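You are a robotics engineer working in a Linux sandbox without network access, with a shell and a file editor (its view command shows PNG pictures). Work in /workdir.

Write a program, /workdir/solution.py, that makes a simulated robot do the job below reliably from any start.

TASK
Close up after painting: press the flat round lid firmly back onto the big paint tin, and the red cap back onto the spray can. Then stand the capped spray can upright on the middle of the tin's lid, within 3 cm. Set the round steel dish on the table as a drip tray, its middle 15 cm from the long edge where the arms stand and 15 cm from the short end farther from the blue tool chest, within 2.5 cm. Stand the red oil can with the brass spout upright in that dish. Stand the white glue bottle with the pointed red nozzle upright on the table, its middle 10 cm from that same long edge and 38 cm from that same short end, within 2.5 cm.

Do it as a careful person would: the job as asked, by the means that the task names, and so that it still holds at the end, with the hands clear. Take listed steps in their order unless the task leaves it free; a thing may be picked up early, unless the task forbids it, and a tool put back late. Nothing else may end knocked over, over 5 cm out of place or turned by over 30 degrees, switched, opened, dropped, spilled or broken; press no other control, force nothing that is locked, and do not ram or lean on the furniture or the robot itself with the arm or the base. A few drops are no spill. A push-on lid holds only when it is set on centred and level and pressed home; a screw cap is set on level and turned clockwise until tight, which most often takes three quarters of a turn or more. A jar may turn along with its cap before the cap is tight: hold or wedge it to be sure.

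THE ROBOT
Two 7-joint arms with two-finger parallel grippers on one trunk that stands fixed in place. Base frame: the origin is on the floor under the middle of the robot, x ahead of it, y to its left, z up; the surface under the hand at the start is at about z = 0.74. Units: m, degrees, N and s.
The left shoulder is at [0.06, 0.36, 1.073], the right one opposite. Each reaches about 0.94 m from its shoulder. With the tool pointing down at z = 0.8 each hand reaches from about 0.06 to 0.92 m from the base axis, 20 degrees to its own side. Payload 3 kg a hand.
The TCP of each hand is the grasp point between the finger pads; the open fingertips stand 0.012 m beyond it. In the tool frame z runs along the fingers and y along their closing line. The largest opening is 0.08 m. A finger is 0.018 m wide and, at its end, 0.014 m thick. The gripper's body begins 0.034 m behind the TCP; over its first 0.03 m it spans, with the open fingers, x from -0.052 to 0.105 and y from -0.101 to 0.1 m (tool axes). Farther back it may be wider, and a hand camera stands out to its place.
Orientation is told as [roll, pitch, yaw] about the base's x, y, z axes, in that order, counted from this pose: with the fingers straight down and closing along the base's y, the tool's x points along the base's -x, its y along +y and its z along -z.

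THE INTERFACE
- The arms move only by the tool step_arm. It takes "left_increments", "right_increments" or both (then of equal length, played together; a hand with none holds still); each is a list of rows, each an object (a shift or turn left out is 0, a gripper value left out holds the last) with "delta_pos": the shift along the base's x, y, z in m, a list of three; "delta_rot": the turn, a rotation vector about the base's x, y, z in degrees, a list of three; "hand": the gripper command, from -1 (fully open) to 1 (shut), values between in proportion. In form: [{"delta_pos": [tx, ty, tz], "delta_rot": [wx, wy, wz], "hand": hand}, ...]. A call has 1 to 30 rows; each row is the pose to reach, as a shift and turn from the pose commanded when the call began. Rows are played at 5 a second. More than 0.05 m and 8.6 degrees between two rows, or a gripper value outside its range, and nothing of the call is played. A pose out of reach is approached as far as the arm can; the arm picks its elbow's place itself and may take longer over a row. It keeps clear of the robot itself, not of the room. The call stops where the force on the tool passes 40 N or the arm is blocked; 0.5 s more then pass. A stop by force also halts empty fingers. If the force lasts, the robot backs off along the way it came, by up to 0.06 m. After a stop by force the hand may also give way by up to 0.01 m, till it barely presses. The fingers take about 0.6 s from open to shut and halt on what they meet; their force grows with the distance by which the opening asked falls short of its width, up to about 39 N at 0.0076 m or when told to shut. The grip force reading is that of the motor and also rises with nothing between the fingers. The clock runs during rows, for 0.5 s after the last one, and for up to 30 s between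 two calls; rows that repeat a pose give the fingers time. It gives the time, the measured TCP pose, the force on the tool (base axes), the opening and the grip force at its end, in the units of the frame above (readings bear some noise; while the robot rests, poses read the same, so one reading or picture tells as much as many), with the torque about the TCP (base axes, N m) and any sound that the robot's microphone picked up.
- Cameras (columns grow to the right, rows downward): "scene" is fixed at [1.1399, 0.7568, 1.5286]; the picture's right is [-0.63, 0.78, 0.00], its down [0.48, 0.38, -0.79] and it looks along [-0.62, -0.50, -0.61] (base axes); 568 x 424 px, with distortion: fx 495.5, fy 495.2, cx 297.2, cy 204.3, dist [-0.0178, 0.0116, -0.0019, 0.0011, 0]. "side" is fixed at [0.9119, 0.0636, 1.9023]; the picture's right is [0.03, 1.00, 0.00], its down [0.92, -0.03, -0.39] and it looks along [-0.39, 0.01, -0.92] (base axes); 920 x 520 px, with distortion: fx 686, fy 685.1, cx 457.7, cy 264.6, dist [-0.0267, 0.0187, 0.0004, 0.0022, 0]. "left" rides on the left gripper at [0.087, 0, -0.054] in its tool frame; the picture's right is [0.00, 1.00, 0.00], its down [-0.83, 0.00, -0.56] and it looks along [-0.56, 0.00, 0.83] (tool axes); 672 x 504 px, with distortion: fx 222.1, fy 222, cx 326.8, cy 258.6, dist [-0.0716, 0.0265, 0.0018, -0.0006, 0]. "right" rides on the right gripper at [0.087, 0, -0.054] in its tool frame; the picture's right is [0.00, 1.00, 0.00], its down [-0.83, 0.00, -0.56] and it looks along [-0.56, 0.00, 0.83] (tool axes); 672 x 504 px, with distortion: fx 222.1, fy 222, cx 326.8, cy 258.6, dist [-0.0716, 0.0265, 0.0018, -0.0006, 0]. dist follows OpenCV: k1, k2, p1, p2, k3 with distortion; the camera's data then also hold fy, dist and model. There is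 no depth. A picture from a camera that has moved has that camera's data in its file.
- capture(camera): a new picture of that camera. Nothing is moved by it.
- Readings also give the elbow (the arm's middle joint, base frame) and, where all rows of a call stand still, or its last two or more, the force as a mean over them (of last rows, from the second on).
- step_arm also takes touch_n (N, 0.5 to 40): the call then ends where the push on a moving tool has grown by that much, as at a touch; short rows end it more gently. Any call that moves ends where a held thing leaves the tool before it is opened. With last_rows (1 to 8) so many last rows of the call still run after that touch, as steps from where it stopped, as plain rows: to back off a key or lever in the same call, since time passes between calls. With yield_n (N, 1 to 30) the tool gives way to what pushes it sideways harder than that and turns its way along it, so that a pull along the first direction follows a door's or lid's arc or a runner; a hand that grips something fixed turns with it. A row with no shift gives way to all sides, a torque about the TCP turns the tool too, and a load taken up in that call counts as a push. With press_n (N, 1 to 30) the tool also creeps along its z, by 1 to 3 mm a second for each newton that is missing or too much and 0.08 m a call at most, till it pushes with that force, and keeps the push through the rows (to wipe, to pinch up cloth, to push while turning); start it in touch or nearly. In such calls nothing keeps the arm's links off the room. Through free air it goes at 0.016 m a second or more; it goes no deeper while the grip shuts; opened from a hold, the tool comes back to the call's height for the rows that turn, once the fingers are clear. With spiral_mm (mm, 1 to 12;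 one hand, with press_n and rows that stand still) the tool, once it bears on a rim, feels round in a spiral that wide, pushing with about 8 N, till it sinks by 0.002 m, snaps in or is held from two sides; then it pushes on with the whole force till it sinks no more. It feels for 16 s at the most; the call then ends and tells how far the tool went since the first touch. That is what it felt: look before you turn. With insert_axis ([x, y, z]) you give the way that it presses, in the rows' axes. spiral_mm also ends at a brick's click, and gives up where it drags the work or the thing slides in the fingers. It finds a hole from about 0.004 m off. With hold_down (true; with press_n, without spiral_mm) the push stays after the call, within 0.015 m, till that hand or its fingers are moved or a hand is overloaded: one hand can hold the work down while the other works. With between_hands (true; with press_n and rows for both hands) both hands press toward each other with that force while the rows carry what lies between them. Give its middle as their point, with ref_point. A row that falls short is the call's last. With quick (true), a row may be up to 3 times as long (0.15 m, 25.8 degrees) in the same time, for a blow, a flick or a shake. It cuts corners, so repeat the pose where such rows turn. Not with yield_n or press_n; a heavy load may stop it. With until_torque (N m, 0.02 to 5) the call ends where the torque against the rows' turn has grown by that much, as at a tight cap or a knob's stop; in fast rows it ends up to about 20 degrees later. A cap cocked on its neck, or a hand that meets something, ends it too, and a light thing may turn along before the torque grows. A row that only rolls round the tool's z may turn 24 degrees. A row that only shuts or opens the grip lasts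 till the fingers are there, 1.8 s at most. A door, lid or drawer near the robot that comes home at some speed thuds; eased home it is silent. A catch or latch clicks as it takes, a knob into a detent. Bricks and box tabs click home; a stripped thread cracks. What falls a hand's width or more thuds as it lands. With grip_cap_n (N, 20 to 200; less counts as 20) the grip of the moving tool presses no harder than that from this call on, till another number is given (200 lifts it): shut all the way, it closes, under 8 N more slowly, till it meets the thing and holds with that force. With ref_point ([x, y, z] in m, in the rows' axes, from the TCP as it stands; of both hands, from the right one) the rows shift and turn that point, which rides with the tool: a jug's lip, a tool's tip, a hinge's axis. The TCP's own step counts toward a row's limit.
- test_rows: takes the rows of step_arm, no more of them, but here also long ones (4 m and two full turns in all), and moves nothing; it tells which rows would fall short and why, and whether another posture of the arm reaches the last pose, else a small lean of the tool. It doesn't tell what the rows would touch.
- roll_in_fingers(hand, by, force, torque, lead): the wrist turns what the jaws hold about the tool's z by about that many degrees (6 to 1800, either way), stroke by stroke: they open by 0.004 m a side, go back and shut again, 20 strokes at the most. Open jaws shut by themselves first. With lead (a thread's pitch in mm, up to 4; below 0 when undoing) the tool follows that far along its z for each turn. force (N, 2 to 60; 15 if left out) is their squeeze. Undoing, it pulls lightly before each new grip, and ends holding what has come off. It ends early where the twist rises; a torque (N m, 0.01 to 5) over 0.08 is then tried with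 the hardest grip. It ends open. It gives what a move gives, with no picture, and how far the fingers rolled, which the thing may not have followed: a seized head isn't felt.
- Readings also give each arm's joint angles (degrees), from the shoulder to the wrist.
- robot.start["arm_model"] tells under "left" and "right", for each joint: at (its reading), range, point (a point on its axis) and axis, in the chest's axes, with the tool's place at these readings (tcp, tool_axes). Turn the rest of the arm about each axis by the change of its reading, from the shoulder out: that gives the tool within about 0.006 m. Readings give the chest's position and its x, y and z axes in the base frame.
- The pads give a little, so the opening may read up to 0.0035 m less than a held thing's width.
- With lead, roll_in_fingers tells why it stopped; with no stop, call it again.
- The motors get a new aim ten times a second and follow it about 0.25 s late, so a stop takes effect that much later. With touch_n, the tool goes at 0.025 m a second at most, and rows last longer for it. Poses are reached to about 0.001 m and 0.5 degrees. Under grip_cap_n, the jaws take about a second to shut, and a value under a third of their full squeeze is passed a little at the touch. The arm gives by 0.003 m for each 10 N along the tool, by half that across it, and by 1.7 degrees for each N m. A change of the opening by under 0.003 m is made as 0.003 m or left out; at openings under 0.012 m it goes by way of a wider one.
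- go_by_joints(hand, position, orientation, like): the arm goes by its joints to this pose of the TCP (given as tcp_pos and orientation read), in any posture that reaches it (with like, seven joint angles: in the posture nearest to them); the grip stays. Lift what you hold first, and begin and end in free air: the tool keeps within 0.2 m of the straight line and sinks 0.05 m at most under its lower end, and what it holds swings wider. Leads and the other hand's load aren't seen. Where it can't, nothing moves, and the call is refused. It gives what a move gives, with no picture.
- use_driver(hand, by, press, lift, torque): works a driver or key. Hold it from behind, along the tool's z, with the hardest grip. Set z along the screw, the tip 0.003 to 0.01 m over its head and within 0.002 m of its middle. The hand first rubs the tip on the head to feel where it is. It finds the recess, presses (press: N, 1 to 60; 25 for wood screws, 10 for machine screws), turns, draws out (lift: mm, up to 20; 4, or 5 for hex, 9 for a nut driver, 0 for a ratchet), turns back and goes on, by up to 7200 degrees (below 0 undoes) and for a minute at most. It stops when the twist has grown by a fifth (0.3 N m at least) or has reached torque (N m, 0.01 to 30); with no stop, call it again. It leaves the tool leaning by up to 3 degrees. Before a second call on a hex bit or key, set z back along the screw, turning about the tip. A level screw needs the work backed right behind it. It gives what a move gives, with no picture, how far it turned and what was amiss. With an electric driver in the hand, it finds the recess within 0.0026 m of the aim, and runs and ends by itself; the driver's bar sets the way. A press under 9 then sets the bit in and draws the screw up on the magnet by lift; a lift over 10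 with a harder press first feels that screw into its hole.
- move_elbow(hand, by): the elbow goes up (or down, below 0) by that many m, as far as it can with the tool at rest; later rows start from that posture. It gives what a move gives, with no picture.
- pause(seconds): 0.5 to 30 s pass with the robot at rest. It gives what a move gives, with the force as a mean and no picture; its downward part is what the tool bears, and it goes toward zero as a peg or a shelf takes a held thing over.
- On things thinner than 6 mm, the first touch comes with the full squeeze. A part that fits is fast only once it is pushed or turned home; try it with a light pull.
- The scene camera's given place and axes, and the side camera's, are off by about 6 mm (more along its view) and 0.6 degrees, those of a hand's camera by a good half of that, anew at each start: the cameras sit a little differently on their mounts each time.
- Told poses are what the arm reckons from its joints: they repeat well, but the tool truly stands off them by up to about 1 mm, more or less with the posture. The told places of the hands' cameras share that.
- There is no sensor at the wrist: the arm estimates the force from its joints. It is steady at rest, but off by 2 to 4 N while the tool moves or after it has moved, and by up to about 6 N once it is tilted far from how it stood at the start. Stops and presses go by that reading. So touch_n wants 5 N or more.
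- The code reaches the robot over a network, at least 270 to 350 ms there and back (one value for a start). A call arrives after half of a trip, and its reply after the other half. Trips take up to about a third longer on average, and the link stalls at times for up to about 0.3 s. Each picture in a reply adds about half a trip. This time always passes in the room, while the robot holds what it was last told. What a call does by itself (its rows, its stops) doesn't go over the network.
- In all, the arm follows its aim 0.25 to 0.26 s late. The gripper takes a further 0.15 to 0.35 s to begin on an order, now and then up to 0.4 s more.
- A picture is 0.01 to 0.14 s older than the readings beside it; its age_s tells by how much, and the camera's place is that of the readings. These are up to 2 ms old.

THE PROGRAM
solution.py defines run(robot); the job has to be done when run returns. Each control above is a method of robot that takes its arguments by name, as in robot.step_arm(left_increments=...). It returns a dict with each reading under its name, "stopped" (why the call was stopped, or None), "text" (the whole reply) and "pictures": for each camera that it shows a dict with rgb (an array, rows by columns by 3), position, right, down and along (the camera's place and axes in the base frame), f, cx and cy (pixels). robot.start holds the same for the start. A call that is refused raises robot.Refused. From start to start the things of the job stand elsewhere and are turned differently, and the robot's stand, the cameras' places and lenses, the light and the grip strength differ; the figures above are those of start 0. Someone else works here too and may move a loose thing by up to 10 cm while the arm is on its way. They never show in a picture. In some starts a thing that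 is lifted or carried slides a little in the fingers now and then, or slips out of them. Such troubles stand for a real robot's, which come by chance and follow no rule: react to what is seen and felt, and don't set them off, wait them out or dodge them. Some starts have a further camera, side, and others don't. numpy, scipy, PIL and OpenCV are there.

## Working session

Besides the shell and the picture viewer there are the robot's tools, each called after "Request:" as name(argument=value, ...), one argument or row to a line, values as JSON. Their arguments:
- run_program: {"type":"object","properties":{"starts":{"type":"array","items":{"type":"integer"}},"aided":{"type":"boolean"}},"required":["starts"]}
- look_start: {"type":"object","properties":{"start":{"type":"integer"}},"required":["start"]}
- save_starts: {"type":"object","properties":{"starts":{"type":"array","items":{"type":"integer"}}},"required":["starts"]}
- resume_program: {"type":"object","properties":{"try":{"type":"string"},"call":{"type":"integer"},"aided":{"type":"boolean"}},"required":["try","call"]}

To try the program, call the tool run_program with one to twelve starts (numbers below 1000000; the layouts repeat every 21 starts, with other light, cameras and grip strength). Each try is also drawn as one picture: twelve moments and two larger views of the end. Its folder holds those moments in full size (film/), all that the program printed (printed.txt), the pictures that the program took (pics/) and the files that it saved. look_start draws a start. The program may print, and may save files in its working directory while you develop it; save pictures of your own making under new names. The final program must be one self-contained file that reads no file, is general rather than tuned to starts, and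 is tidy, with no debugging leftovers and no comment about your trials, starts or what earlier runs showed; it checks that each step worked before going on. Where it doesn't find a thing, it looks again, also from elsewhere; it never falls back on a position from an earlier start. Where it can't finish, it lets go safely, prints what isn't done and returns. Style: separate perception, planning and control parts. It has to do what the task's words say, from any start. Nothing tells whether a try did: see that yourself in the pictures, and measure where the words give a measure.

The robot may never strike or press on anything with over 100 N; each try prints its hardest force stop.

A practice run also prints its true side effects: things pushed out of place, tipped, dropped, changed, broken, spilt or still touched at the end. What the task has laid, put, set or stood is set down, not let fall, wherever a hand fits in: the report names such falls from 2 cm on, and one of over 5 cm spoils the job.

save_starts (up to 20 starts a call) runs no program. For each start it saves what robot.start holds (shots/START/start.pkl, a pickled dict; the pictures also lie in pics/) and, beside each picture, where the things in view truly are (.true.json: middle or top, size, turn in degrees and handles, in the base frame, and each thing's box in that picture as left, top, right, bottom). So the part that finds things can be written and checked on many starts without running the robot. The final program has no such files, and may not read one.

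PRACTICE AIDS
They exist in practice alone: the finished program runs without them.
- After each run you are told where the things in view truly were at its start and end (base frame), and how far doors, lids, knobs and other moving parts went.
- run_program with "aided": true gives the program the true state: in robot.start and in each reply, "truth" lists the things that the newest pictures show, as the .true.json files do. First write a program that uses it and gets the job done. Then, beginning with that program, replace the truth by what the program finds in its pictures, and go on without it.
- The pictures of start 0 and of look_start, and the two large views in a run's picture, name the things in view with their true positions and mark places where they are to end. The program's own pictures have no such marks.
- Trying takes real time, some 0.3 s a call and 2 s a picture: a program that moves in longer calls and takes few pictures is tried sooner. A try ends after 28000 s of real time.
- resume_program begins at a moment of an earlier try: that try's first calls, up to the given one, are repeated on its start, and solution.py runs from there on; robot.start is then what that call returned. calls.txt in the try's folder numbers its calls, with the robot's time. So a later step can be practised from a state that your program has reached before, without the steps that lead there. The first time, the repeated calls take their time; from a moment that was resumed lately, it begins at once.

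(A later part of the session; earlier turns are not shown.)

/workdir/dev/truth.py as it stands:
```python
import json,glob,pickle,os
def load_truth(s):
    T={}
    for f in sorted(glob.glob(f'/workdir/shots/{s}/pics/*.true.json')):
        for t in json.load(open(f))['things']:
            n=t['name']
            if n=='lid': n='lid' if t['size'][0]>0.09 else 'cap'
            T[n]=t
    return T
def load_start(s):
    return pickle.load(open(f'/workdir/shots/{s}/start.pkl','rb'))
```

```bash
cd /workdir/dev && cat > mont.py <<'EOF'
import cv2,numpy as np
def montage(ims,cols,size=None,labels=None):
    if size is None: size=(ims[0].shape[1],ims[0].shape[0])
    rows=(len(ims)+cols-1)//cols
    M=np.zeros((rows*size[1],cols*size[0],3),np.uint8)
    for i,im in enumerate(ims):
        if im.ndim==2: im=cv2.cvtColor(im,cv2.COLOR_GRAY2RGB)
        s=min(size[0]/im.shape[1],size[1]/im.shape[0])
        r=cv2.resize(im,(int(im.shape[1]*s),int(im.shape[0]*s)),interpolation=cv2.INTER_AREA if s<1 else cv2.INTER_CUBIC).copy()
        if labels: cv2.putText(r,str(labels[i]),(5,20),0,0.7,(255,255,0),2)
        M[(i//cols)*size[1]:(i//cols)*size[1]+r.shape[0],(i%cols)*size[0]:(i%cols)*size[0]+r.shape[1]]=r
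    return M
def save(p,rgb): cv2.imwrite(p,rgb[...,::-1] if rgb.ndim==3 else rgb)
EOF
mkdir -p v; python3 -c "
from truth import *; from mont import *
S=[load_start(s) for s in range(40)]
for s,d in enumerate(S): print(s,d['left_tcp_pos'],d['left_orientation'],d['right_tcp_pos'],d['right_orientation'],{k:(v['rgb'].shape[:2],list(map(float,np.round(v['position'],2))),v['f']) for k,v in d['pictures'].items() if k in('scene','side')}, d['pictures']['left']['f'],d['pictures']['left']['rgb'].shape)
save('v/a.png',montage([S[i]['pictures']['scene']['rgb'] for i in range(12)],3,labels=list(range(12))))
save('v/b.png',montage([S[i]['pictures']['side']['rgb'] for i in range(6)],2,labels=list(range(12))))
"
```

```text
0 [0.6031, 0.3418, 1.1466] [0.0, 0.0, 0.0] [0.4894, -0.1632, 1.0798] [0.0, 0.0, 0.0] {'scene': ((424, 568), [1.14, 0.76, 1.53], 495.5), 'side': ((520, 920), [0.91, 0.06, 1.9], 686.0)} 222.1 (504, 672, 3)
1 [0.515, 0.2793, 1.1218] [0.1, 0.0, 0.0] [0.6295, -0.205, 1.0515] [0.0, 0.0, 0.0] {'scene': ((424, 568), [1.04, -0.26, 1.81], 449.4), 'side': ((520, 920), [1.1, 0.32, 2.25], 686.0)} 222.1 (504, 672, 3)
2 [0.3926, 0.3486, 1.0979] [0.0, -0.1, 0.0] [0.6652, -0.089, 1.1576] [0.0, 0.0, 0.0] {'scene': ((424, 568), [0.97, 0.84, 1.67], 479.8), 'side': ((520, 920), [0.57, 0.31, 1.99], 455.5)} 222.1 (504, 672, 3)
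3 [0.5526, 0.3237, 1.0766] [0.0, 0.0, 0.0] [0.5387, -0.155, 1.0629] [-0.1, 0.0, -0.1] {'scene': ((424, 568), [1.14, 0.58, 1.77], 486.6), 'side': ((520, 920), [0.74, -0.11, 1.96], 562.2)} 222.1 (504, 672, 3)
4 [0.2968, 0.7064, 1.0819] [0.0, 0.0, 0.0] [0.6359, -0.0816, 1.1222] [0.0, 0.0, 0.0] {'scene': ((424, 568), [1.04, 1.18, 1.86], 574.9), 'side': ((520, 920), [0.57, 0.35, 1.99], 480.7)} 222.1 (504, 672, 3)
5 [0.3542, 0.6598, 1.0798] [0.0, 0.0, 0.0] [0.5179, -0.2158, 1.0788] [0.0, 0.0, 0.0] {'scene': ((424, 568), [1.06, -0.32, 1.78], 372.8), 'side': ((520, 920), [0.68, 0.18, 2.02], 506.4)} 222.1 (504, 672, 3)
6 [0.4896, 0.3862, 1.1355] [0.0, 0.0, 0.0] [0.4074, -0.0507, 1.0987] [0.0, 0.1, 0.0] {'scene': ((424, 568), [1.39, 0.41, 2.08], 574.9), 'side': ((520, 920), [0.71, 0.33, 2.0], 552.7)} 222.1 (504, 672, 3)
7 [0.6161, 0.2695, 1.1596] [0.1, 0.2, -0.2] [0.5767, -0.2026, 1.0712] [0.0, 0.0, 0.0] {'scene': ((424, 568), [1.35, 0.66, 1.61], 522.6), 'side': ((520, 920), [0.89, 0.31, 1.99], 556.5)} 222.1 (504, 672, 3)
8 [0.5282, 0.3644, 1.0905] [0.0, 0.0, 0.0] [0.5921, -0.1563, 1.0885] [0.0, -0.1, 0.0] {'scene': ((424, 568), [1.09, 0.74, 1.73], 508.7), 'side': ((520, 920), [0.78, 0.22, 2.01], 596.7)} 222.1 (504, 672, 3)
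9 [0.3413, 0.6716, 1.054] [0.0, 0.0, 0.0] [0.5297, -0.1185, 1.0508] [0.0, 0.0, 0.0] {'scene': ((424, 568), [0.59, 0.81, 1.8], 371.7), 'side': ((520, 920), [0.8, 0.26, 2.01], 487.2)} 222.1 (504, 672, 3)
10 [0.3037, 0.7013, 1.0643] [-0.1, 0.1, 0.0] [0.6091, -0.1801, 1.1472] [0.0, 0.0, 0.0] {'scene': ((424, 568), [0.48, 0.85, 1.79], 392.5), 'side': ((520, 920), [0.43, 0.21, 1.99], 625.4)} 222.1 (504, 672, 3)
11 [0.5696, 0.3544, 1.0971] [0.0, 0.0, 0.0] [0.5811, -0.1045, 1.0699] [0.0, 0.0, 0.0] {'scene': ((424, 568), [1.2, 0.28, 1.79], 497.8), 'side': ((520, 920), [0.58, -0.09, 2.0], 530.7)} 222.1 (504, 672, 3)
12 [0.5856, 0.354, 1.1052] [0.0, 0.0, 0.0] [0.5224, -0.208, 1.0556] [0.0, 0.0, 0.0] {'scene': ((424, 568), [1.13, -0.35, 1.72], 483.4), 'side': ((520, 920), [0.8, 0.24, 1.97], 586.4)} 222.1 (504, 672, 3)
13 [0.4372, 0.2837, 1.0799] [-0.1, 0.0, 0.0] [0.5397, -0.0958, 1.0559] [0.0, -0.1, 0.0] {'scene': ((424, 568), [0.54, 0.86, 1.75], 404.6), 'side': ((520, 920), [0.76, 0.24, 1.98], 640.5)} 222.1 (504, 672, 3)
14 [0.4618, 0.3059, 1.1268] [0.0, 0.0, 0.0] [0.6057, -0.1731, 1.086] [0.0, 0.0, 0.0] {'scene': ((424, 568), [1.28, 0.43, 1.59], 458.5), 'side': ((520, 920), [0.39, -0.19, 1.92], 497.8)} 222.1 (504, 672, 3)
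15 [0.5138, 0.1828, 1.1401] [0.0, 0.0, -0.1] [0.5692, -0.1888, 1.1053] [0.0, 0.0, 0.0] {'scene': ((424, 568), [1.1, 0.46, 1.74], 481.3), 'side': ((520, 920), [0.5, 0.27, 2.02], 488.2)} 222.1 (504, 672, 3)
16 [0.6086, 0.3011, 1.0833] [0.0, 0.0, 0.0] [0.4922, -0.1892, 1.1089] [0.0, 0.0, 0.0] {'scene': ((424, 568), [1.18, -0.11, 1.67], 520.9), 'side': ((520, 920), [0.52, 0.01, 2.0], 586.0)} 222.1 (504, 672, 3)
17 [0.481, 0.3764, 1.0801] [0.0, 0.0, -0.1] [0.6108, -0.1043, 1.1459] [0.0, 0.0, 0.0] {'scene': ((424, 568), [1.04, 0.92, 1.57], 479.7), 'side': ((520, 920), [0.81, 0.0, 1.97], 544.8)} 222.1 (504, 672, 3)
18 [0.5327, 0.3066, 1.0588] [0.0, 0.0, 0.0] [0.5497, -0.1491, 1.1512] [0.0, 0.0, 0.0] {'scene': ((424, 568), [0.98, 0.87, 1.57], 491.1), 'side': ((520, 920), [0.93, 0.06, 1.94], 547.2)} 222.1 (504, 672, 3)
19 [0.5631, 0.2493, 1.1117] [0.0, 0.1, 0.0] [0.5299, -0.1359, 1.135] [0.0, 0.0, 0.0] {'scene': ((424, 568), [1.29, 0.76, 2.06], 574.9), 'side': ((520, 920), [0.73, 0.32, 2.01], 514.3)} 222.1 (504, 672, 3)
20 [0.565, 0.3115, 1.1235] [0.0, 0.0, 0.0] [0.5912, -0.1058, 1.1428] [0.0, 0.0, 0.0] {'scene': ((424, 568), [1.29, 0.68, 2.09], 574.9), 'side': ((520, 920), [0.83, -0.2, 1.95], 526.4)} 222.1 (504, 672, 3)
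21 [0.5022, 0.3737, 1.1189] [0.0, 0.0, 0.0] [0.6061, -0.1964, 1.0902] [0.0, 0.0, 0.0] {'scene': ((424, 568), [0.75, 0.88, 1.67], 451.7), 'side': ((520, 920), [0.66, 0.33, 1.96], 610.6)} 222.1 (504, 672, 3)
22 [0.4973, 0.3596, 1.0538] [0.0, 0.1, -0.2] [0.6315, -0.2272, 1.1139] [0.0, 0.0, 0.0] {'scene': ((424, 568), [1.41, 0.04, 1.6], 508.7), 'side': ((520, 920), [0.8, 0.33, 1.97], 513.0)} 222.1 (504, 672, 3)
23 [0.4341, 0.3426, 1.0723] [-0.1, 0.0, 0.1] [0.4056, -0.0623, 1.0648] [0.1, -0.1, 0.0] {'scene': ((424, 568), [1.14, 0.87, 2.03], 574.9), 'side': ((520, 920), [0.89, 0.25, 1.93], 609.0)} 222.1 (504, 672, 3)
24 [0.5477, 0.3047, 1.1423] [0.0, 0.0, 0.0] [0.5005, -0.1592, 1.1201] [0.0, 0.0, 0.0] {'scene': ((424, 568), [0.97, 0.97, 1.57], 452.6), 'side': ((520, 920), [0.79, 0.0, 1.97], 610.6)} 222.1 (504, 672, 3)
25 [0.5867, 0.3684, 1.1103] [0.0, -0.1, -0.1] [0.6092, -0.1571, 1.1312] [0.0, 0.0, -0.1] {'scene': ((424, 568), [1.05, 0.88, 1.61], 515.4), 'side': ((520, 920), [0.57, 0.07, 1.99], 526.7)} 222.1 (504, 672, 3)
26 [0.5954, 0.2853, 1.0876] [0.0, 0.0, 0.0] [0.5106, -0.14, 1.0634] [0.0, 0.0, -0.1] {'scene': ((424, 568), [1.3, 0.65, 1.53], 464.2), 'side': ((520, 920), [0.66, -0.08, 2.0], 495.5)} 222.1 (504, 672, 3)
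27 [0.5565, 0.313, 1.0713] [0.0, 0.0, 0.0] [0.6647, -0.0893, 1.1175] [0.0, 0.0, 0.0] {'scene': ((424, 568), [1.3, 0.13, 1.74], 486.4), 'side': ((520, 920), [0.54, 0.0, 2.01], 460.0)} 222.1 (504, 672, 3)
28 [0.4626, 0.2654, 1.1541] [0.0, 0.0, 0.0] [0.6278, -0.2379, 1.1441] [0.0, 0.1, 0.1] {'scene': ((424, 568), [1.11, 0.7, 1.77], 518.1), 'side': ((520, 920), [1.06, 0.02, 1.95], 686.0)} 222.1 (504, 672, 3)
29 [0.409, 0.3112, 1.1393] [0.0, 0.0, -0.1] [0.5094, -0.1253, 1.0632] [0.0, 0.0, 0.0] {'scene': ((424, 568), [1.17, 0.75, 1.67], 490.0), 'side': ((520, 920), [0.63, 0.42, 2.01], 514.3)} 222.1 (504, 672, 3)
30 [0.3415, 0.6717, 1.0677] [0.0, 0.0, 0.0] [0.6585, -0.1951, 1.0799] [0.0, 0.0, 0.0] {'scene': ((424, 568), [1.25, 0.95, 1.93], 574.9), 'side': ((520, 920), [0.29, 0.39, 1.96], 681.8)} 222.1 (504, 672, 3)
31 [0.5409, 0.4344, 1.0673] [0.0, 0.0, 0.1] [0.5127, -0.0989, 1.0888] [0.0, 0.0, 0.1] {'scene': ((424, 568), [0.88, 1.0, 1.58], 446.8), 'side': ((520, 920), [0.8, -0.12, 1.92], 489.3)} 222.1 (504, 672, 3)
32 [0.4599, 0.3146, 1.0959] [0.0, 0.0, 0.0] [0.5248, -0.0943, 1.052] [0.0, 0.0, 0.0] {'scene': ((424, 568), [1.08, 0.97, 1.99], 574.9), 'side': ((520, 920), [0.89, 0.02, 1.96], 669.6)} 222.1 (504, 672, 3)
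33 [0.3491, 0.6644, 1.0795] [-0.1, -0.1, 0.1] [0.5145, -0.161, 1.057] [0.0, 0.0, 0.0] {'scene': ((424, 568), [1.42, 0.14, 1.61], 470.0), 'side': ((520, 920), [0.77, 0.36, 1.96], 569.9)} 222.1 (504, 672, 3)
34 [0.5487, 0.3621, 1.0928] [0.0, 0.0, 0.0] [0.5337, -0.1339, 1.1534] [0.0, 0.0, 0.0] {'scene': ((424, 568), [0.25, 0.98, 1.56], 399.6), 'side': ((520, 920), [0.95, 0.12, 1.92], 686.0)} 222.1 (504, 672, 3)
35 [0.4949, 0.3178, 1.0976] [0.0, 0.0, 0.0] [0.5758, -0.1294, 1.1036] [0.0, 0.0, 0.0] {'scene': ((424, 568), [1.07, -0.11, 1.77], 560.3), 'side': ((520, 920), [0.94, 0.34, 2.26], 686.0)} 222.1 (504, 672, 3)
36 [0.6114, 0.2127, 1.0682] [0.0, 0.0, 0.0] [0.5512, -0.2849, 1.1084] [0.0, -0.1, 0.2] {'scene': ((424, 568), [1.24, -0.37, 1.54], 520.7), 'side': ((520, 920), [0.75, 0.36, 1.96], 520.1)} 222.1 (504, 672, 3)
37 [0.6389, 0.2851, 1.0816] [0.0, 0.0, 0.0] [0.6404, -0.2443, 1.1317] [0.0, 0.0, 0.1] {'scene': ((424, 568), [1.3, -0.22, 1.47], 522.4), 'side': ((520, 920), [0.02, 0.07, 1.92], 686.0)} 222.1 (504, 672, 3)
38 [0.3156, 0.693, 1.1025] [-0.1, 0.0, -0.1] [0.6183, -0.092, 1.1398] [0.0, 0.0, 0.0] {'scene': ((424, 568), [0.46, 0.94, 1.68], 392.5), 'side': ((520, 920), [0.84, 0.23, 2.01], 556.7)} 222.1 (504, 672, 3)
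39 [0.5927, 0.2885, 1.1213] [0.0, 0.0, 0.0] [0.498, -0.1418, 1.146] [0.0, 0.0, 0.0] {'scene': ((424, 568), [1.21, -0.19, 1.73], 557.2), 'side': ((520, 920), [0.64, 0.12, 2.01], 536.3)} 222.1 (504, 672, 3)
```

View /workdir/dev/v/a.png

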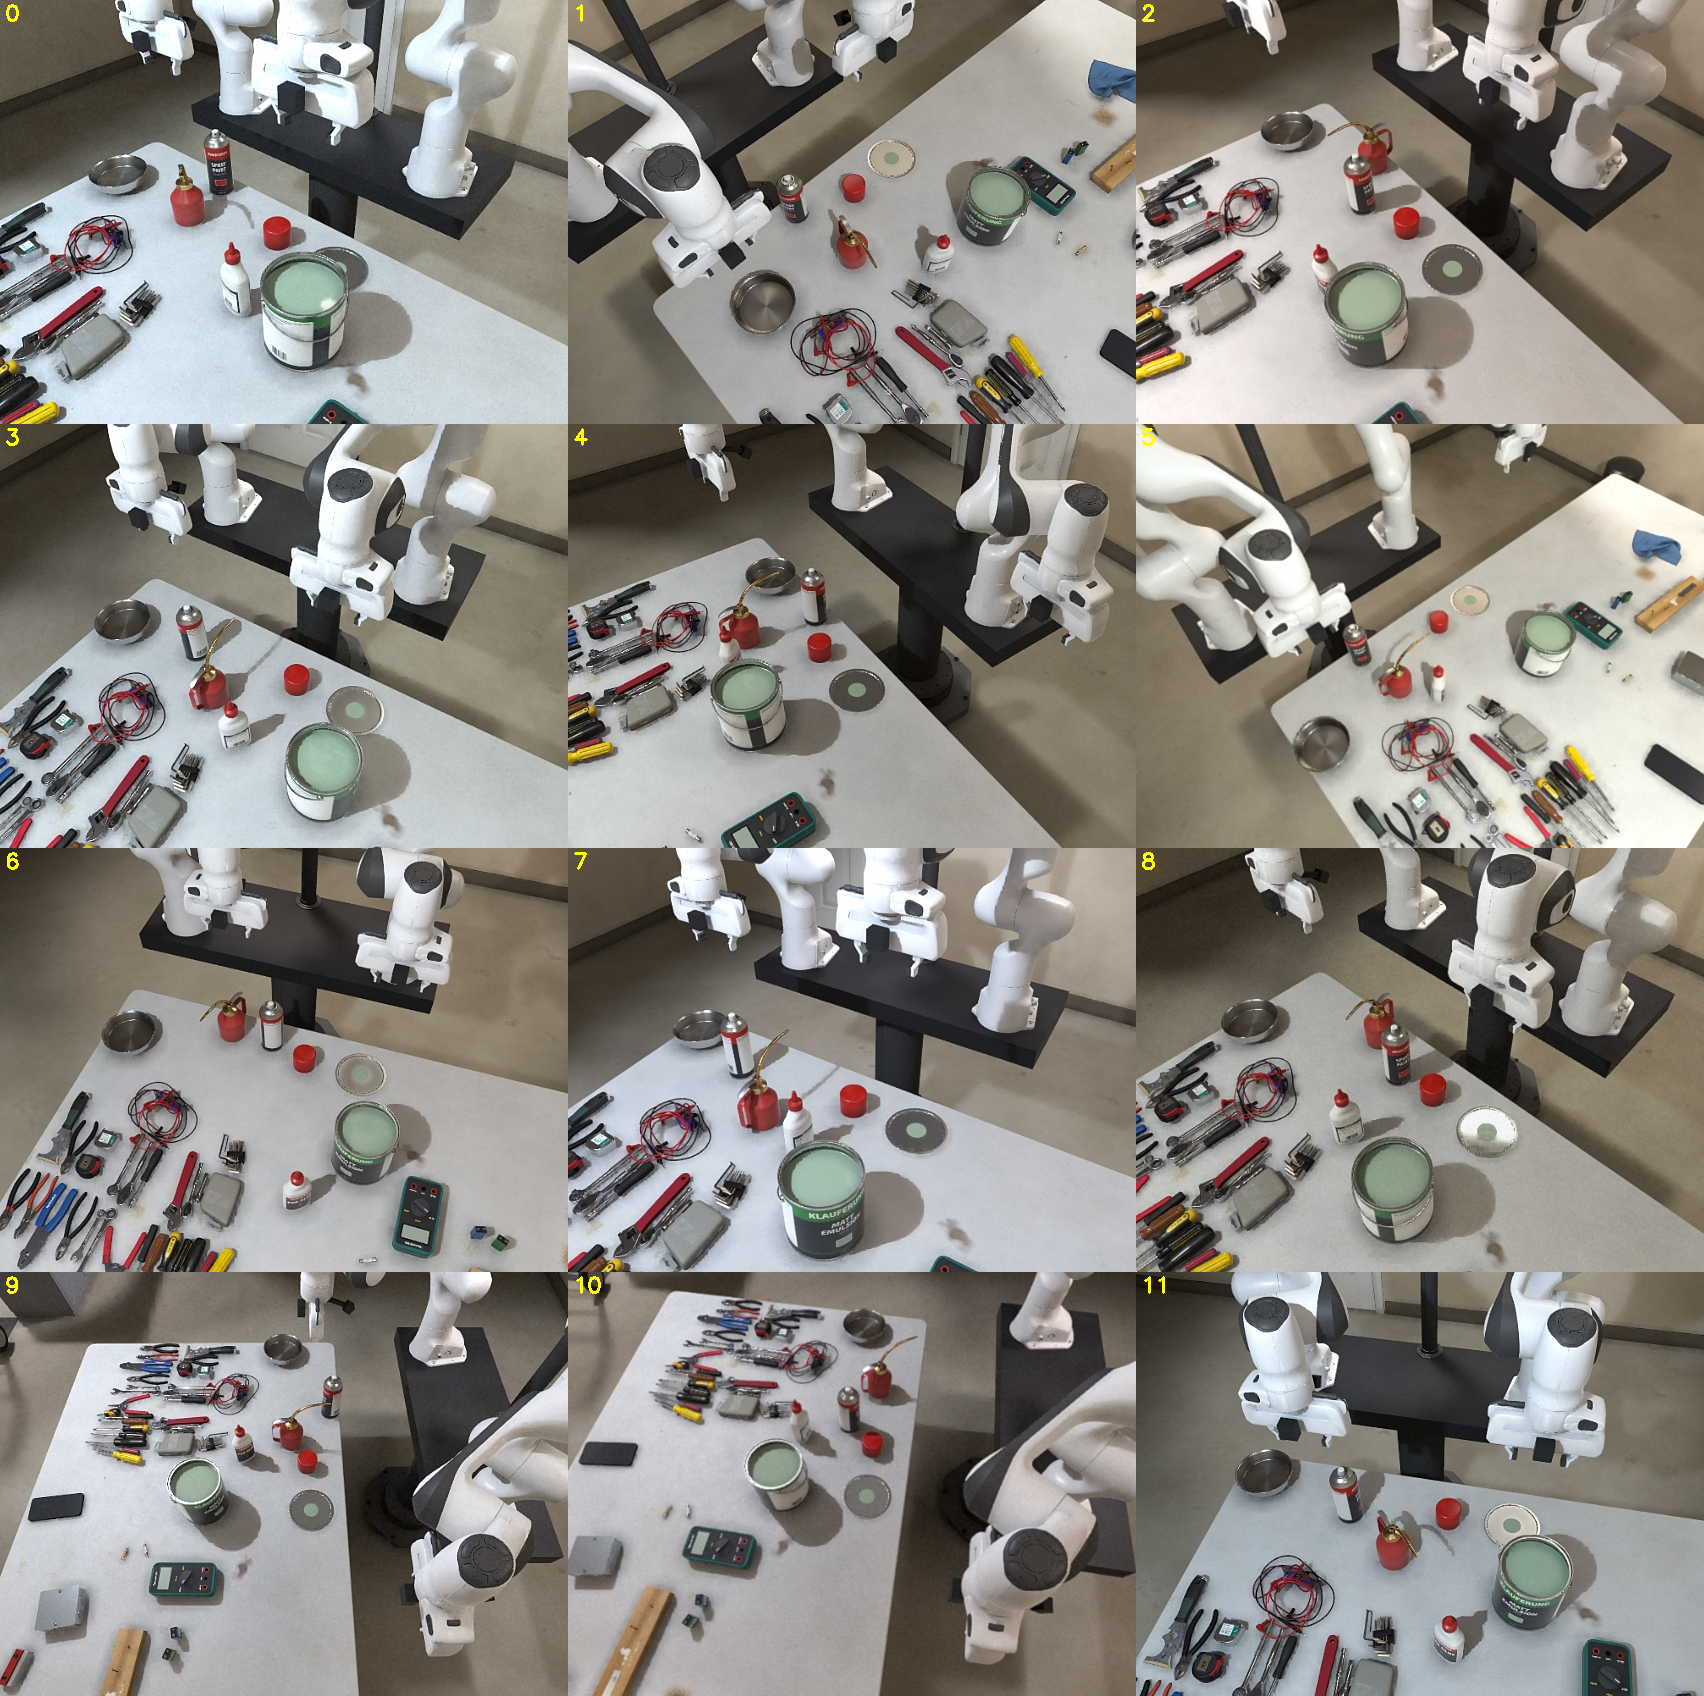

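View /workdir/dev/v/b.png

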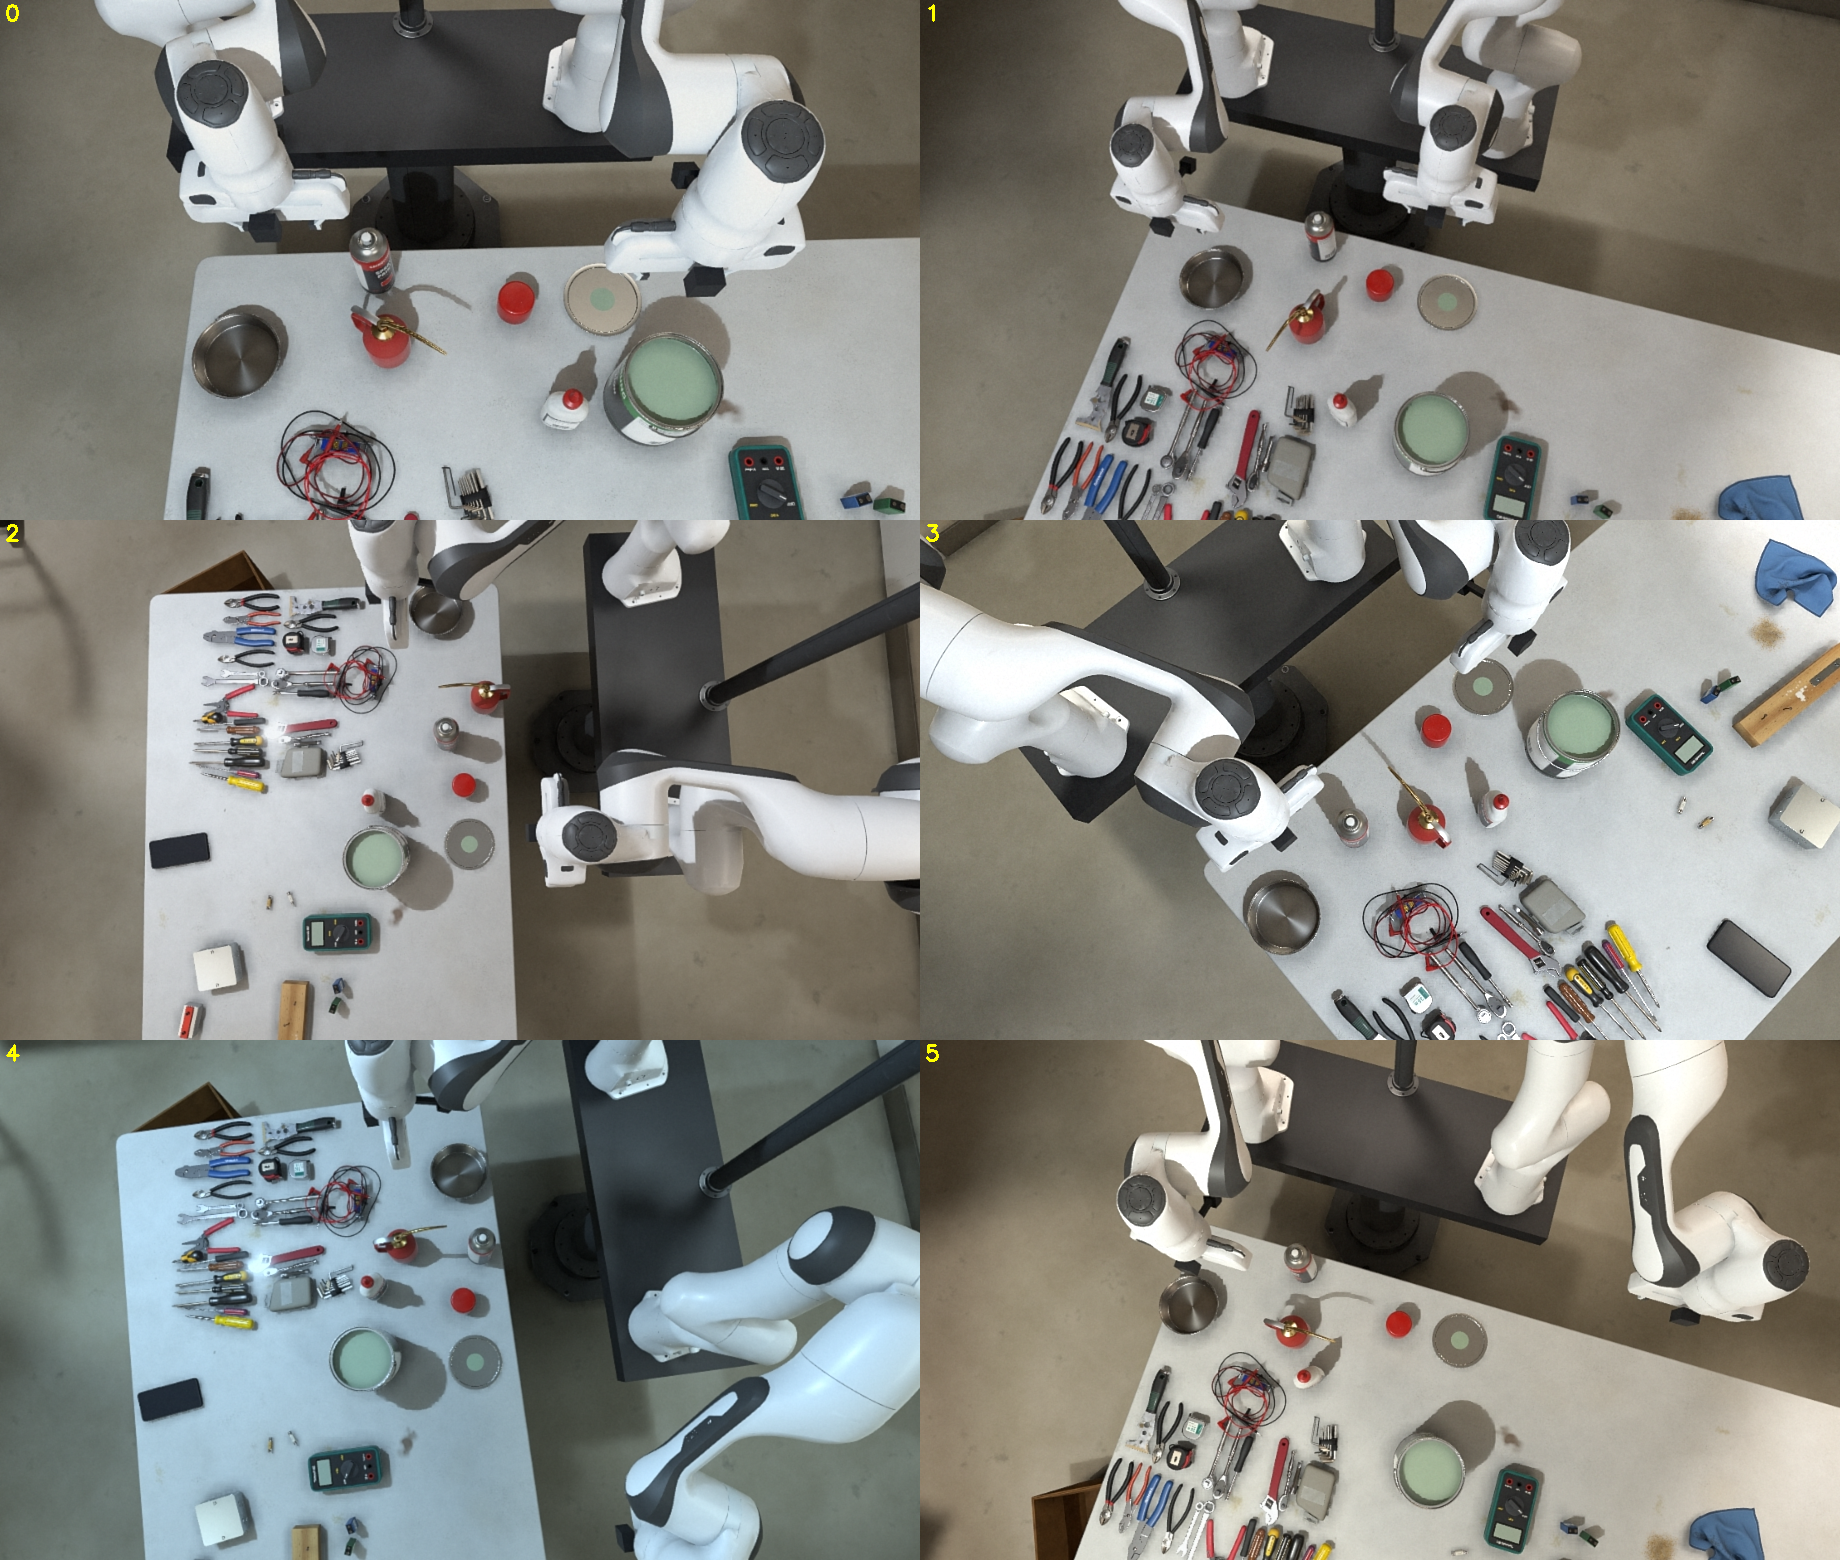

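```bash
cd /workdir/dev && cat > lib0.py <<'EOF'
import numpy as np, pickle, time, cv2
from scipy.spatial.transform import Rotation as Rot
R0=np.diag([-1.,1.,-1.])
def Rof(rpy): return Rot.from_euler('xyz',rpy,degrees=True).as_matrix()@R0
def rpyof(R): return Rot.from_matrix(R@R0.T).as_euler('xyz',degrees=True)
def rot(axis,deg):
    a=np.asarray(axis,float); return Rot.from_rotvec(a/np.linalg.norm(a)*np.radians(deg)).as_matrix()
def V(*a): return np.array(a,float)
class B:
    def __init__(s,robot):
        s.r=robot; s.last=robot.start; s.T={}; s.note(robot.start); s.n=0
    def note(s,rep):
        if 'left_tcp_pos' in rep: s.last=rep
        tr=rep.get('truth')
        if tr:
            if isinstance(tr,dict): tr=tr.get('things',[])
            for t in tr:
                n=t['name']
                if n=='lid': n='lid' if t['size'][0]>0.09 else 'cap'
                s.T[n]=t
        return rep
    def pos(s,h): return np.array(s.last[h+'_tcp_pos'])
    def R(s,h): return Rof(s.last[h+'_orientation'])
    def st(s,h,tag=''):
        L=s.last
        extra=[l for l in L['text'].split('\n') if not l.startswith(('left_','right_','chest','clock'))]
        print(tag,h,'t',L['clock'],L[h+'_tcp_pos'],L[h+'_orientation'],'F',L[h+'_ft_force'],'T',L[h+'_wrist_torque'],'gap',L[h+'_finger_gap'],L[h+'_gripper_force'],'stop',L['stopped'],extra)
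    def rows(s,h,p,R=None,hand=None,v=0.04,w=8.,hold=0):
        p0=s.pos(h); d=np.asarray(p,float)-p0 if p is not None else np.zeros(3)
        rv=np.zeros(3) if R is None else Rot.from_matrix(R@s.R(h).T).as_rotvec(degrees=True)
        n=int(max(1,np.ceil(np.linalg.norm(d)/v),np.ceil(np.linalg.norm(rv)/w)))
        rows=[dict(delta_pos=list(map(float,d*(i+1)/n)),delta_rot=list(map(float,rv*(i+1)/n))) for i in range(n)]
        rows+= [dict(rows[-1]) for _ in range(hold)]
        if hand is not None:
            for r in rows: r['hand']=hand
        return rows
    def go(s,h,p,R=None,hand=None,v=0.04,w=8.,hold=0,**kw):
        while True:
            rows=s.rows(h,p,R,hand,v,w,hold)
            rep=s.note(s.r.step_arm(**{h+'_increments':rows[:30]},**kw))
            if len(rows)<=30 or rep['stopped']: 
                if rep['stopped'] and not kw: s.st(h,'!!')
                return rep
    def by(s,h,d,**kw): return s.go(h,s.pos(h)+np.asarray(d,float),**kw)
    def grip(s,h,val,**kw):
        return s.note(s.r.step_arm(**{h+'_increments':[dict(hand=val)]*2},**kw))
    def cap(s,cam,name=None):
        rep=s.note(s.r.capture(camera=cam))
        if name:
            d=dict(rep['pictures'][cam]); d['truth']=dict(s.T); d['rep']={k:v for k,v in s.last.items() if k not in('pictures',)}
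            pickle.dump(d,open(name+'.pkl','wb'))
        return rep
def gapcmd(g): return float(np.clip(1-2*g/0.08,-1,1))
EOF
cat > e1.py <<'EOF'
def run(robot):
    b=B(robot)
    print(type(robot.start['truth']), list(b.T))
    h='left'
    L=V(*b.T['lid']['centre']); T=V(*b.T['paint tin']['centre']); C=V(*b.T['cap']['centre']); S=V(*b.T['spray can']['centre'])
    t=time.time()
    rep=b.go(h,[L[0],L[1],0.95]); print(rep.keys(), rep['pictures'].keys(), time.time()-t); print(rep['text'])
    rep=b.cap('left'); print(rep.keys(), rep['text'])
    b.go(h,[L[0],L[1],0.80]); b.cap('left')
    b.go(h,[L[0],L[1],0.765]); b.cap('left')
    b.grip(h,1); b.st(h)
    for dy in [0,0.03,0.05,0.06,0.07,0.10]:
        b.go(h,[L[0]-dy,L[1],0.762]); b.by(h,[0,0,-0.02],v=0.001,touch_n=5); b.st(h,dy)
        b.go(h,[L[0]-dy,L[1],0.762])
    b.go(h,[L[0],L[1],0.97],hand=-1)
    b.go(h,[T[0],T[1],0.97]); b.cap('left')
    b.go(h,[T[0]-0.02,T[1],0.92]); b.cap('left')
    b.go(h,[T[0]-0.02,T[1],1.05])
    b.go(h,[C[0],C[1],1.05]); b.go(h,[C[0]-0.02,C[1],0.82]); b.cap('left')
    b.go(h,[C[0],C[1],1.05]); b.go(h,[0.45,0.5,1.1])
    h='right'
    b.go(h,[S[0]-0.01,S[1],1.0]);b.go(h,[S[0]-0.01,S[1],0.945]); b.cap(h)
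    b.go(h,[S[0]-0.07,S[1],0.945]);b.go(h,[S[0]-0.07,S[1],0.90]); b.cap(h)
    b.go(h,[S[0]-0.07,S[1],1.0])
    O=V(*b.T['oil can']['centre']); D=V(*b.T['steel parts dish']['centre']); G=V(*b.T['glue bottle']['centre'])
    b.go(h,[O[0],O[1],0.97]); b.cap(h)
    b.go(h,[O[0]+0.06,O[1]-0.12,0.97],Rof([0,0,110])); b.go(h,[O[0]+0.06,O[1]-0.12,0.87]);b.cap(h)
    b.by(h,[0,0,0.1])
    b.go(h,[D[0],D[1],0.97],Rof([0,0,0])); b.go(h,[D[0]-0.02,D[1],0.82]); b.cap(h)
    b.by(h,[0,0,0.2])
    h='left'
    b.go(h,[G[0]-0.1,G[1],1.0]); b.go(h,[G[0]-0.1,G[1],0.92]);b.cap(h)
    b.by(h,[0,0,0.1])
EOF
cat lib0.py e1.py > ../solution.py
```

```text
(no output)
```

Request:
run_program(
  starts=[0],
  aided=true,
)

```text
start 0: the program ran to its end; ended at 87 s after 57 calls; force stops 0; side effects: none; picture: runs/003_start0/film.png
truly, at the start (base frame, m): paint tin middle [0.678, 0.395, 0.818], turned -28.0 degrees; spray can middle [0.437, -0.067, 0.829], turned 138.0 degrees; lid middle [0.49, 0.34, 0.742], turned -90.0 degrees; steel parts dish middle [0.587, -0.3, 0.761], turned -78.0 degrees; table front strip top [0.51, 0.17, 0.74], turned -90.0 degrees; oil can middle [0.584, -0.021, 0.833], turned -123.0 degrees; parts dish top [0.587, -0.3, 0.754], turned -78.0 degrees; glue bottle middle [0.699, 0.244, 0.827], turned -103.0 degrees; red test probe middle [0.741, -0.138, 0.773], turned 155.0 degrees; wall switch middle [0.737, -0.121, 0.756], turned -98.0 degrees; lid middle [0.5, 0.18, 0.766], turned -90.0 degrees; red test lead middle [0.77, -0.137, 0.765]; red lead plug middle [0.756, -0.172, 0.744], turned 146.0 degrees; black test lead middle [0.764, -0.133, 0.747]; spare lead with a bare end middle [0.806, -0.119, 0.767]
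truly, at the end (base frame, m): paint tin middle [0.678, 0.395, 0.818], turned -28.0 degrees; spray can middle [0.437, -0.067, 0.829], turned 138.0 degrees; lid middle [0.49, 0.34, 0.742], turned -90.0 degrees; steel parts dish middle [0.587, -0.3, 0.761], turned -78.0 degrees; table front strip top [0.51, 0.17, 0.74], turned -90.0 degrees; oil can middle [0.584, -0.021, 0.833], turned -123.0 degrees; parts dish top [0.587, -0.3, 0.754], turned -78.0 degrees; glue bottle middle [0.699, 0.244, 0.827], turned -103.0 degrees; lid middle [0.5, 0.18, 0.766], turned -90.0 degrees; red test probe middle [0.741, -0.138, 0.773], turned 155.0 degrees; red lead plug middle [0.756, -0.172, 0.744], turned 146.0 degrees; wall switch toggle middle [0.723, -0.114, 0.756], turned to -26.0 degrees (shut -26.0, open 26.0); wall switch middle [0.737, -0.121, 0.756], turned -98.0 degrees; red test lead middle [0.77, -0.137, 0.765]; black test lead middle [0.764, -0.133, 0.747]; 3 mm hex key middle [0.817, 0.091, 0.757], turned -74.0 degrees
truly, parts that move: multimeter dial turns from -60 (shut) to 60 (open) degrees: -60 at the start, -60 to -60 on the way, -60 at the end; wall switch toggle turns from -26 (shut) to 26 (open) degrees: -26 at the start, -26 to -26 on the way, -26 at the end
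F [-1.9, 0.5, -0.2] T [-0.01, -0.17, 0.07] gap 0.0 19.1 stop stopped in row 10 (left hand): the force on the tool changed by as much as was asked; the commanded pose now lies on the row's line, as far along as the tool got ["left joints allow a turn about the tool's z of: [260.0, -160.0]", "stopped in row 10 (left hand): the force on the tool changed by as much as was asked; the commanded pose now lies on the row's line, as far along as the tool got"]
0.05 left t 22.3 [0.4402, 0.3398, 0.7558] [0.0, 0.0, 0.0] F [-1.4, 0.5, 1.5] T [0.03, -0.21, -0.03] gap 0.0 19.4 stop stopped in row 9 (left hand): the force on the tool changed by as much as was asked; the commanded pose now lies on the row's line, as far along as the tool got ["left joints allow a turn about the tool's z of: [260.0, -160.0]", "stopped in row 9 (left hand): the force on the tool changed by as much as was asked; the commanded pose now lies on the row's line, as far along as the tool got"]
0.06 left t 27.0 [0.4299, 0.3401, 0.7559] [0.0, 0.0, 0.0] F [-2.8, -1.0, 0.1] T [0.21, -0.36, 0.08] gap 0.0 18.8 stop stopped in row 9 (left hand): the force on the tool changed by as much as was asked; the commanded pose now lies on the row's line, as far along as the tool got ["left joints allow a turn about the tool's z of: [260.0, -160.0]", "stopped in row 9 (left hand): the force on the tool changed by as much as was asked; the commanded pose now lies on the row's line, as far along as the tool got"]
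0.07 left t 31.7 [0.42, 0.3397, 0.7558] [0.0, 0.0, 0.0] F [-1.8, -0.6, -0.7] T [0.07, -0.25, 0.08] gap 0.0 18.9 stop stopped in row 9 (left hand): the force on the tool changed by as much as was asked; the commanded pose now lies on the row's line, as far along as the tool got ["left joints allow a turn about the tool's z of: [270.0, -160.0]", "stopped in row 9 (left hand): the force on the tool changed by as much as was asked; the commanded pose now lies on the row's line, as far along as the tool got"]
0.1 left t 37.3 [0.3905, 0.3409, 0.7523] [0.0, 0.0, 0.0] F [-0.8, -0.5, -1.8] T [0.12, -0.2, 0.03] gap 0.0 19.6 stop stopped in row 13 (left hand): the force on the tool changed by as much as was asked; the commanded pose now lies on the row's line, as far along as the tool got ["left joints allow a turn about the tool's z of: [270.0, -170.0]", "stopped in row 13 (left hand): the force on the tool changed by as much as was asked; the commanded pose now lies on the row's line, as far along as the tool got"]
```

```bash
cd /workdir/runs/003_start0 && ls . pics film && cut -c1-330 printed.txt | head -50; head -20 calls.txt | cut -c1-200
```

```text
.:
calls.txt
film
film.png
pics
printed.txt
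solution.py

film:
00_0s.png
01_6s.png
02_18s.png
03_23s.png
04_29s.png
05_37s.png
06_48s.png
07_56s.png
08_62s.png
09_70s.png
10_84s.png
11_87s.png

pics:
000_left.json
000_left.png
000_right.json
000_right.png
000_scene.json
000_scene.png
000_side.json
000_side.png
002_left.json
002_left.png
004_left.json
004_left.png
007_left.json
007_left.png
034_left.json
034_left.png
037_left.json
037_left.png
042_left.json
042_left.png
048_right.json
048_right.png
052_right.json
052_right.png
055_right.json
055_right.png
059_right.json
059_right.png
064_right.json
064_right.png
069_left.json
069_left.png
<class 'list'> ['paint tin', 'spray can', 'lid', 'steel parts dish', 'table front strip', 'oil can', 'parts dish', 'glue bottle', 'red test probe', 'wall switch', 'cap', 'red test lead', 'red lead plug', 'black test lead', 'spare lead with a bare end']
dict_keys(['stopped', 'text', 'clock', 'left_tcp_pos', 'left_orientation', 'left_ft_force', 'left_wrist_torque', 'left_finger_gap', 'left_gripper_force', 'left_joint angles', 'left_elbow', 'right_tcp_pos', 'right_orientation', 'right_ft_force', 'right_wrist_torque', 'right_finger_gap', 'right_gripper_force', 'right_joint angles'
clock: 2.0
left_tcp_pos: [0.489, 0.3398, 0.9505]
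left_orientation: [0.0, -0.1, 0.0]
left_ft_force: [-1.6, -1.8, -1.9]
left_wrist_torque: [0.29, -0.29, 0.03]
left_finger_gap: 0.0799
left_gripper_force: 0.0
left_joint angles: [1.4, -9.1, 1.3, 149.1, 0.3, 39.9, 2.4]
left_elbow: [0.0911, 0.357, 1.3979]
right_tcp_pos: [0.4892, -0.1633, 1.0798]
right_orientation: [0.0, 0.0, 0.0]
right_ft_force: [-0.2, -0.2, 0.3]
right_wrist_torque: [0.01, -0.02, -0.01]
right_finger_gap: 0.0799
right_gripper_force: 0.1
right_joint angles: [16.3, -13.3, 7.9, 131.9, 2.1, 61.3, 23.0]
right_elbow: [0.0629, -0.347, 1.3989]
left joints allow a turn about the tool's z of: [210.0, -120.0]
chest position: [-0.0003, -0.0001, 1.073]
chest axes: [[1.0, 0.0, 0.0002], [0.0, 1.0, 0.0001], [-0.0002, -0.0001, 1.0]]
dict_keys(['stopped', 'text', 'taken', 'truth', 'pictures']) taken
 left t 8.5 [0.4897, 0.34, 0.7645] [0.0, 0.0, 0.0] F [-1.3, -0.9, -0.8] T [0.09, -0.23, -0.07] gap 0.0 18.7 stop None ["left joints allow a turn about the tool's z of: [260.0, -160.0]"]
0 left t 12.4 [0.4907, 0.3399, 0.7559] [0.0, 0.0, 0.0] F [-1.8, -1.5, -0.8] T [0.24, -0.2, 0.05] gap 0.0 19.3 stop stopped in row 10 (left hand): the force on the tool changed by as much as was asked; the commanded pose now lies on the row's line, as far along as the tool got ["left joints allow a turn about the tool's z of: [26
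0.03 left t 17.5 [0.4607, 0.34, 0.7558] [0.0, 0.0, 0.0] F [-1.9, 0.5, -0.2] T [-0.01, -0.17, 0.07] gap 0.0 19.1 stop stopped in row 10 (left hand): the force on the tool changed by as much as was asked; the commanded pose now lies on the row's line, as far along as the tool got ["left joints allow a turn about the tool's z of: [
0.05 left t 22.3 [0.4402, 0.3398, 0.7558] [0.0, 0.0, 0.0] F [-1.4, 0.5, 1.5] T [0.03, -0.21, -0.03] gap 0.0 19.4 stop stopped in row 9 (left hand): the force on the tool changed by as much as was asked; the commanded pose now lies on the row's line, as far along as the tool got ["left joints allow a turn about the tool's z of: [
0.06 left t 27.0 [0.4299, 0.3401, 0.7559] [0.0, 0.0, 0.0] F [-2.8, -1.0, 0.1] T [0.21, -0.36, 0.08] gap 0.0 18.8 stop stopped in row 9 (left hand): the force on the tool changed by as much as was asked; the commanded pose now lies on the row's line, as far along as the tool got ["left joints allow a turn about the tool's z of: [
0.07 left t 31.7 [0.42, 0.3397, 0.7558] [0.0, 0.0, 0.0] F [-1.8, -0.6, -0.7] T [0.07, -0.25, 0.08] gap 0.0 18.9 stop stopped in row 9 (left hand): the force on the tool changed by as much as was asked; the commanded pose now lies on the row's line, as far along as the tool got ["left joints allow a turn about the tool's z of: [2
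0.1 left t 37.3 [0.3905, 0.3409, 0.7523] [0.0, 0.0, 0.0] F [-0.8, -0.5, -1.8] T [0.12, -0.2, 0.03] gap 0.0 19.6 stop stopped in row 13 (left hand): the force on the tool changed by as much as was asked; the commanded pose now lies on the row's line, as far along as the tool got ["left joints allow a turn about the tool's z of: [
1 2.0 s step_arm
2 2.4 s capture
3 4.2 s step_arm
4 4.5 s capture
5 5.7 s step_arm
6 6.1 s capture
7 8.5 s step_arm
8 9.6 s step_arm
9 12.4 s step_arm
10 13.5 s step_arm
11 14.6 s step_arm
12 17.5 s step_arm
13 18.6 s step_arm
14 19.7 s step_arm
15 22.3 s step_arm
16 23.4 s step_arm
17 24.4 s step_arm
18 27.0 s step_arm
19 28.1 s step_arm
20 29.2 s step_arm
```

```bash
cd /workdir/dev && cat > vw.py <<'EOF'
import sys,glob,cv2
from mont import *
# usage: vw.py cols scale files...
cols=int(sys.argv[1]); sc=float(sys.argv[2]); fs=sys.argv[3:]
ims=[cv2.imread(f)[...,::-1] for f in fs]
save('/workdir/dev/v/a.png',montage(ims,cols,(int(ims[0].shape[1]*sc),int(ims[0].shape[0]*sc)),labels=[f.split('/')[-1][:-4] for f in fs]))
EOF
P=../runs/003_start0/pics; python3 vw.py 3 1 $P/00[247]_left.png $P/0[3-6]*.png
```

```text
(no output)
```

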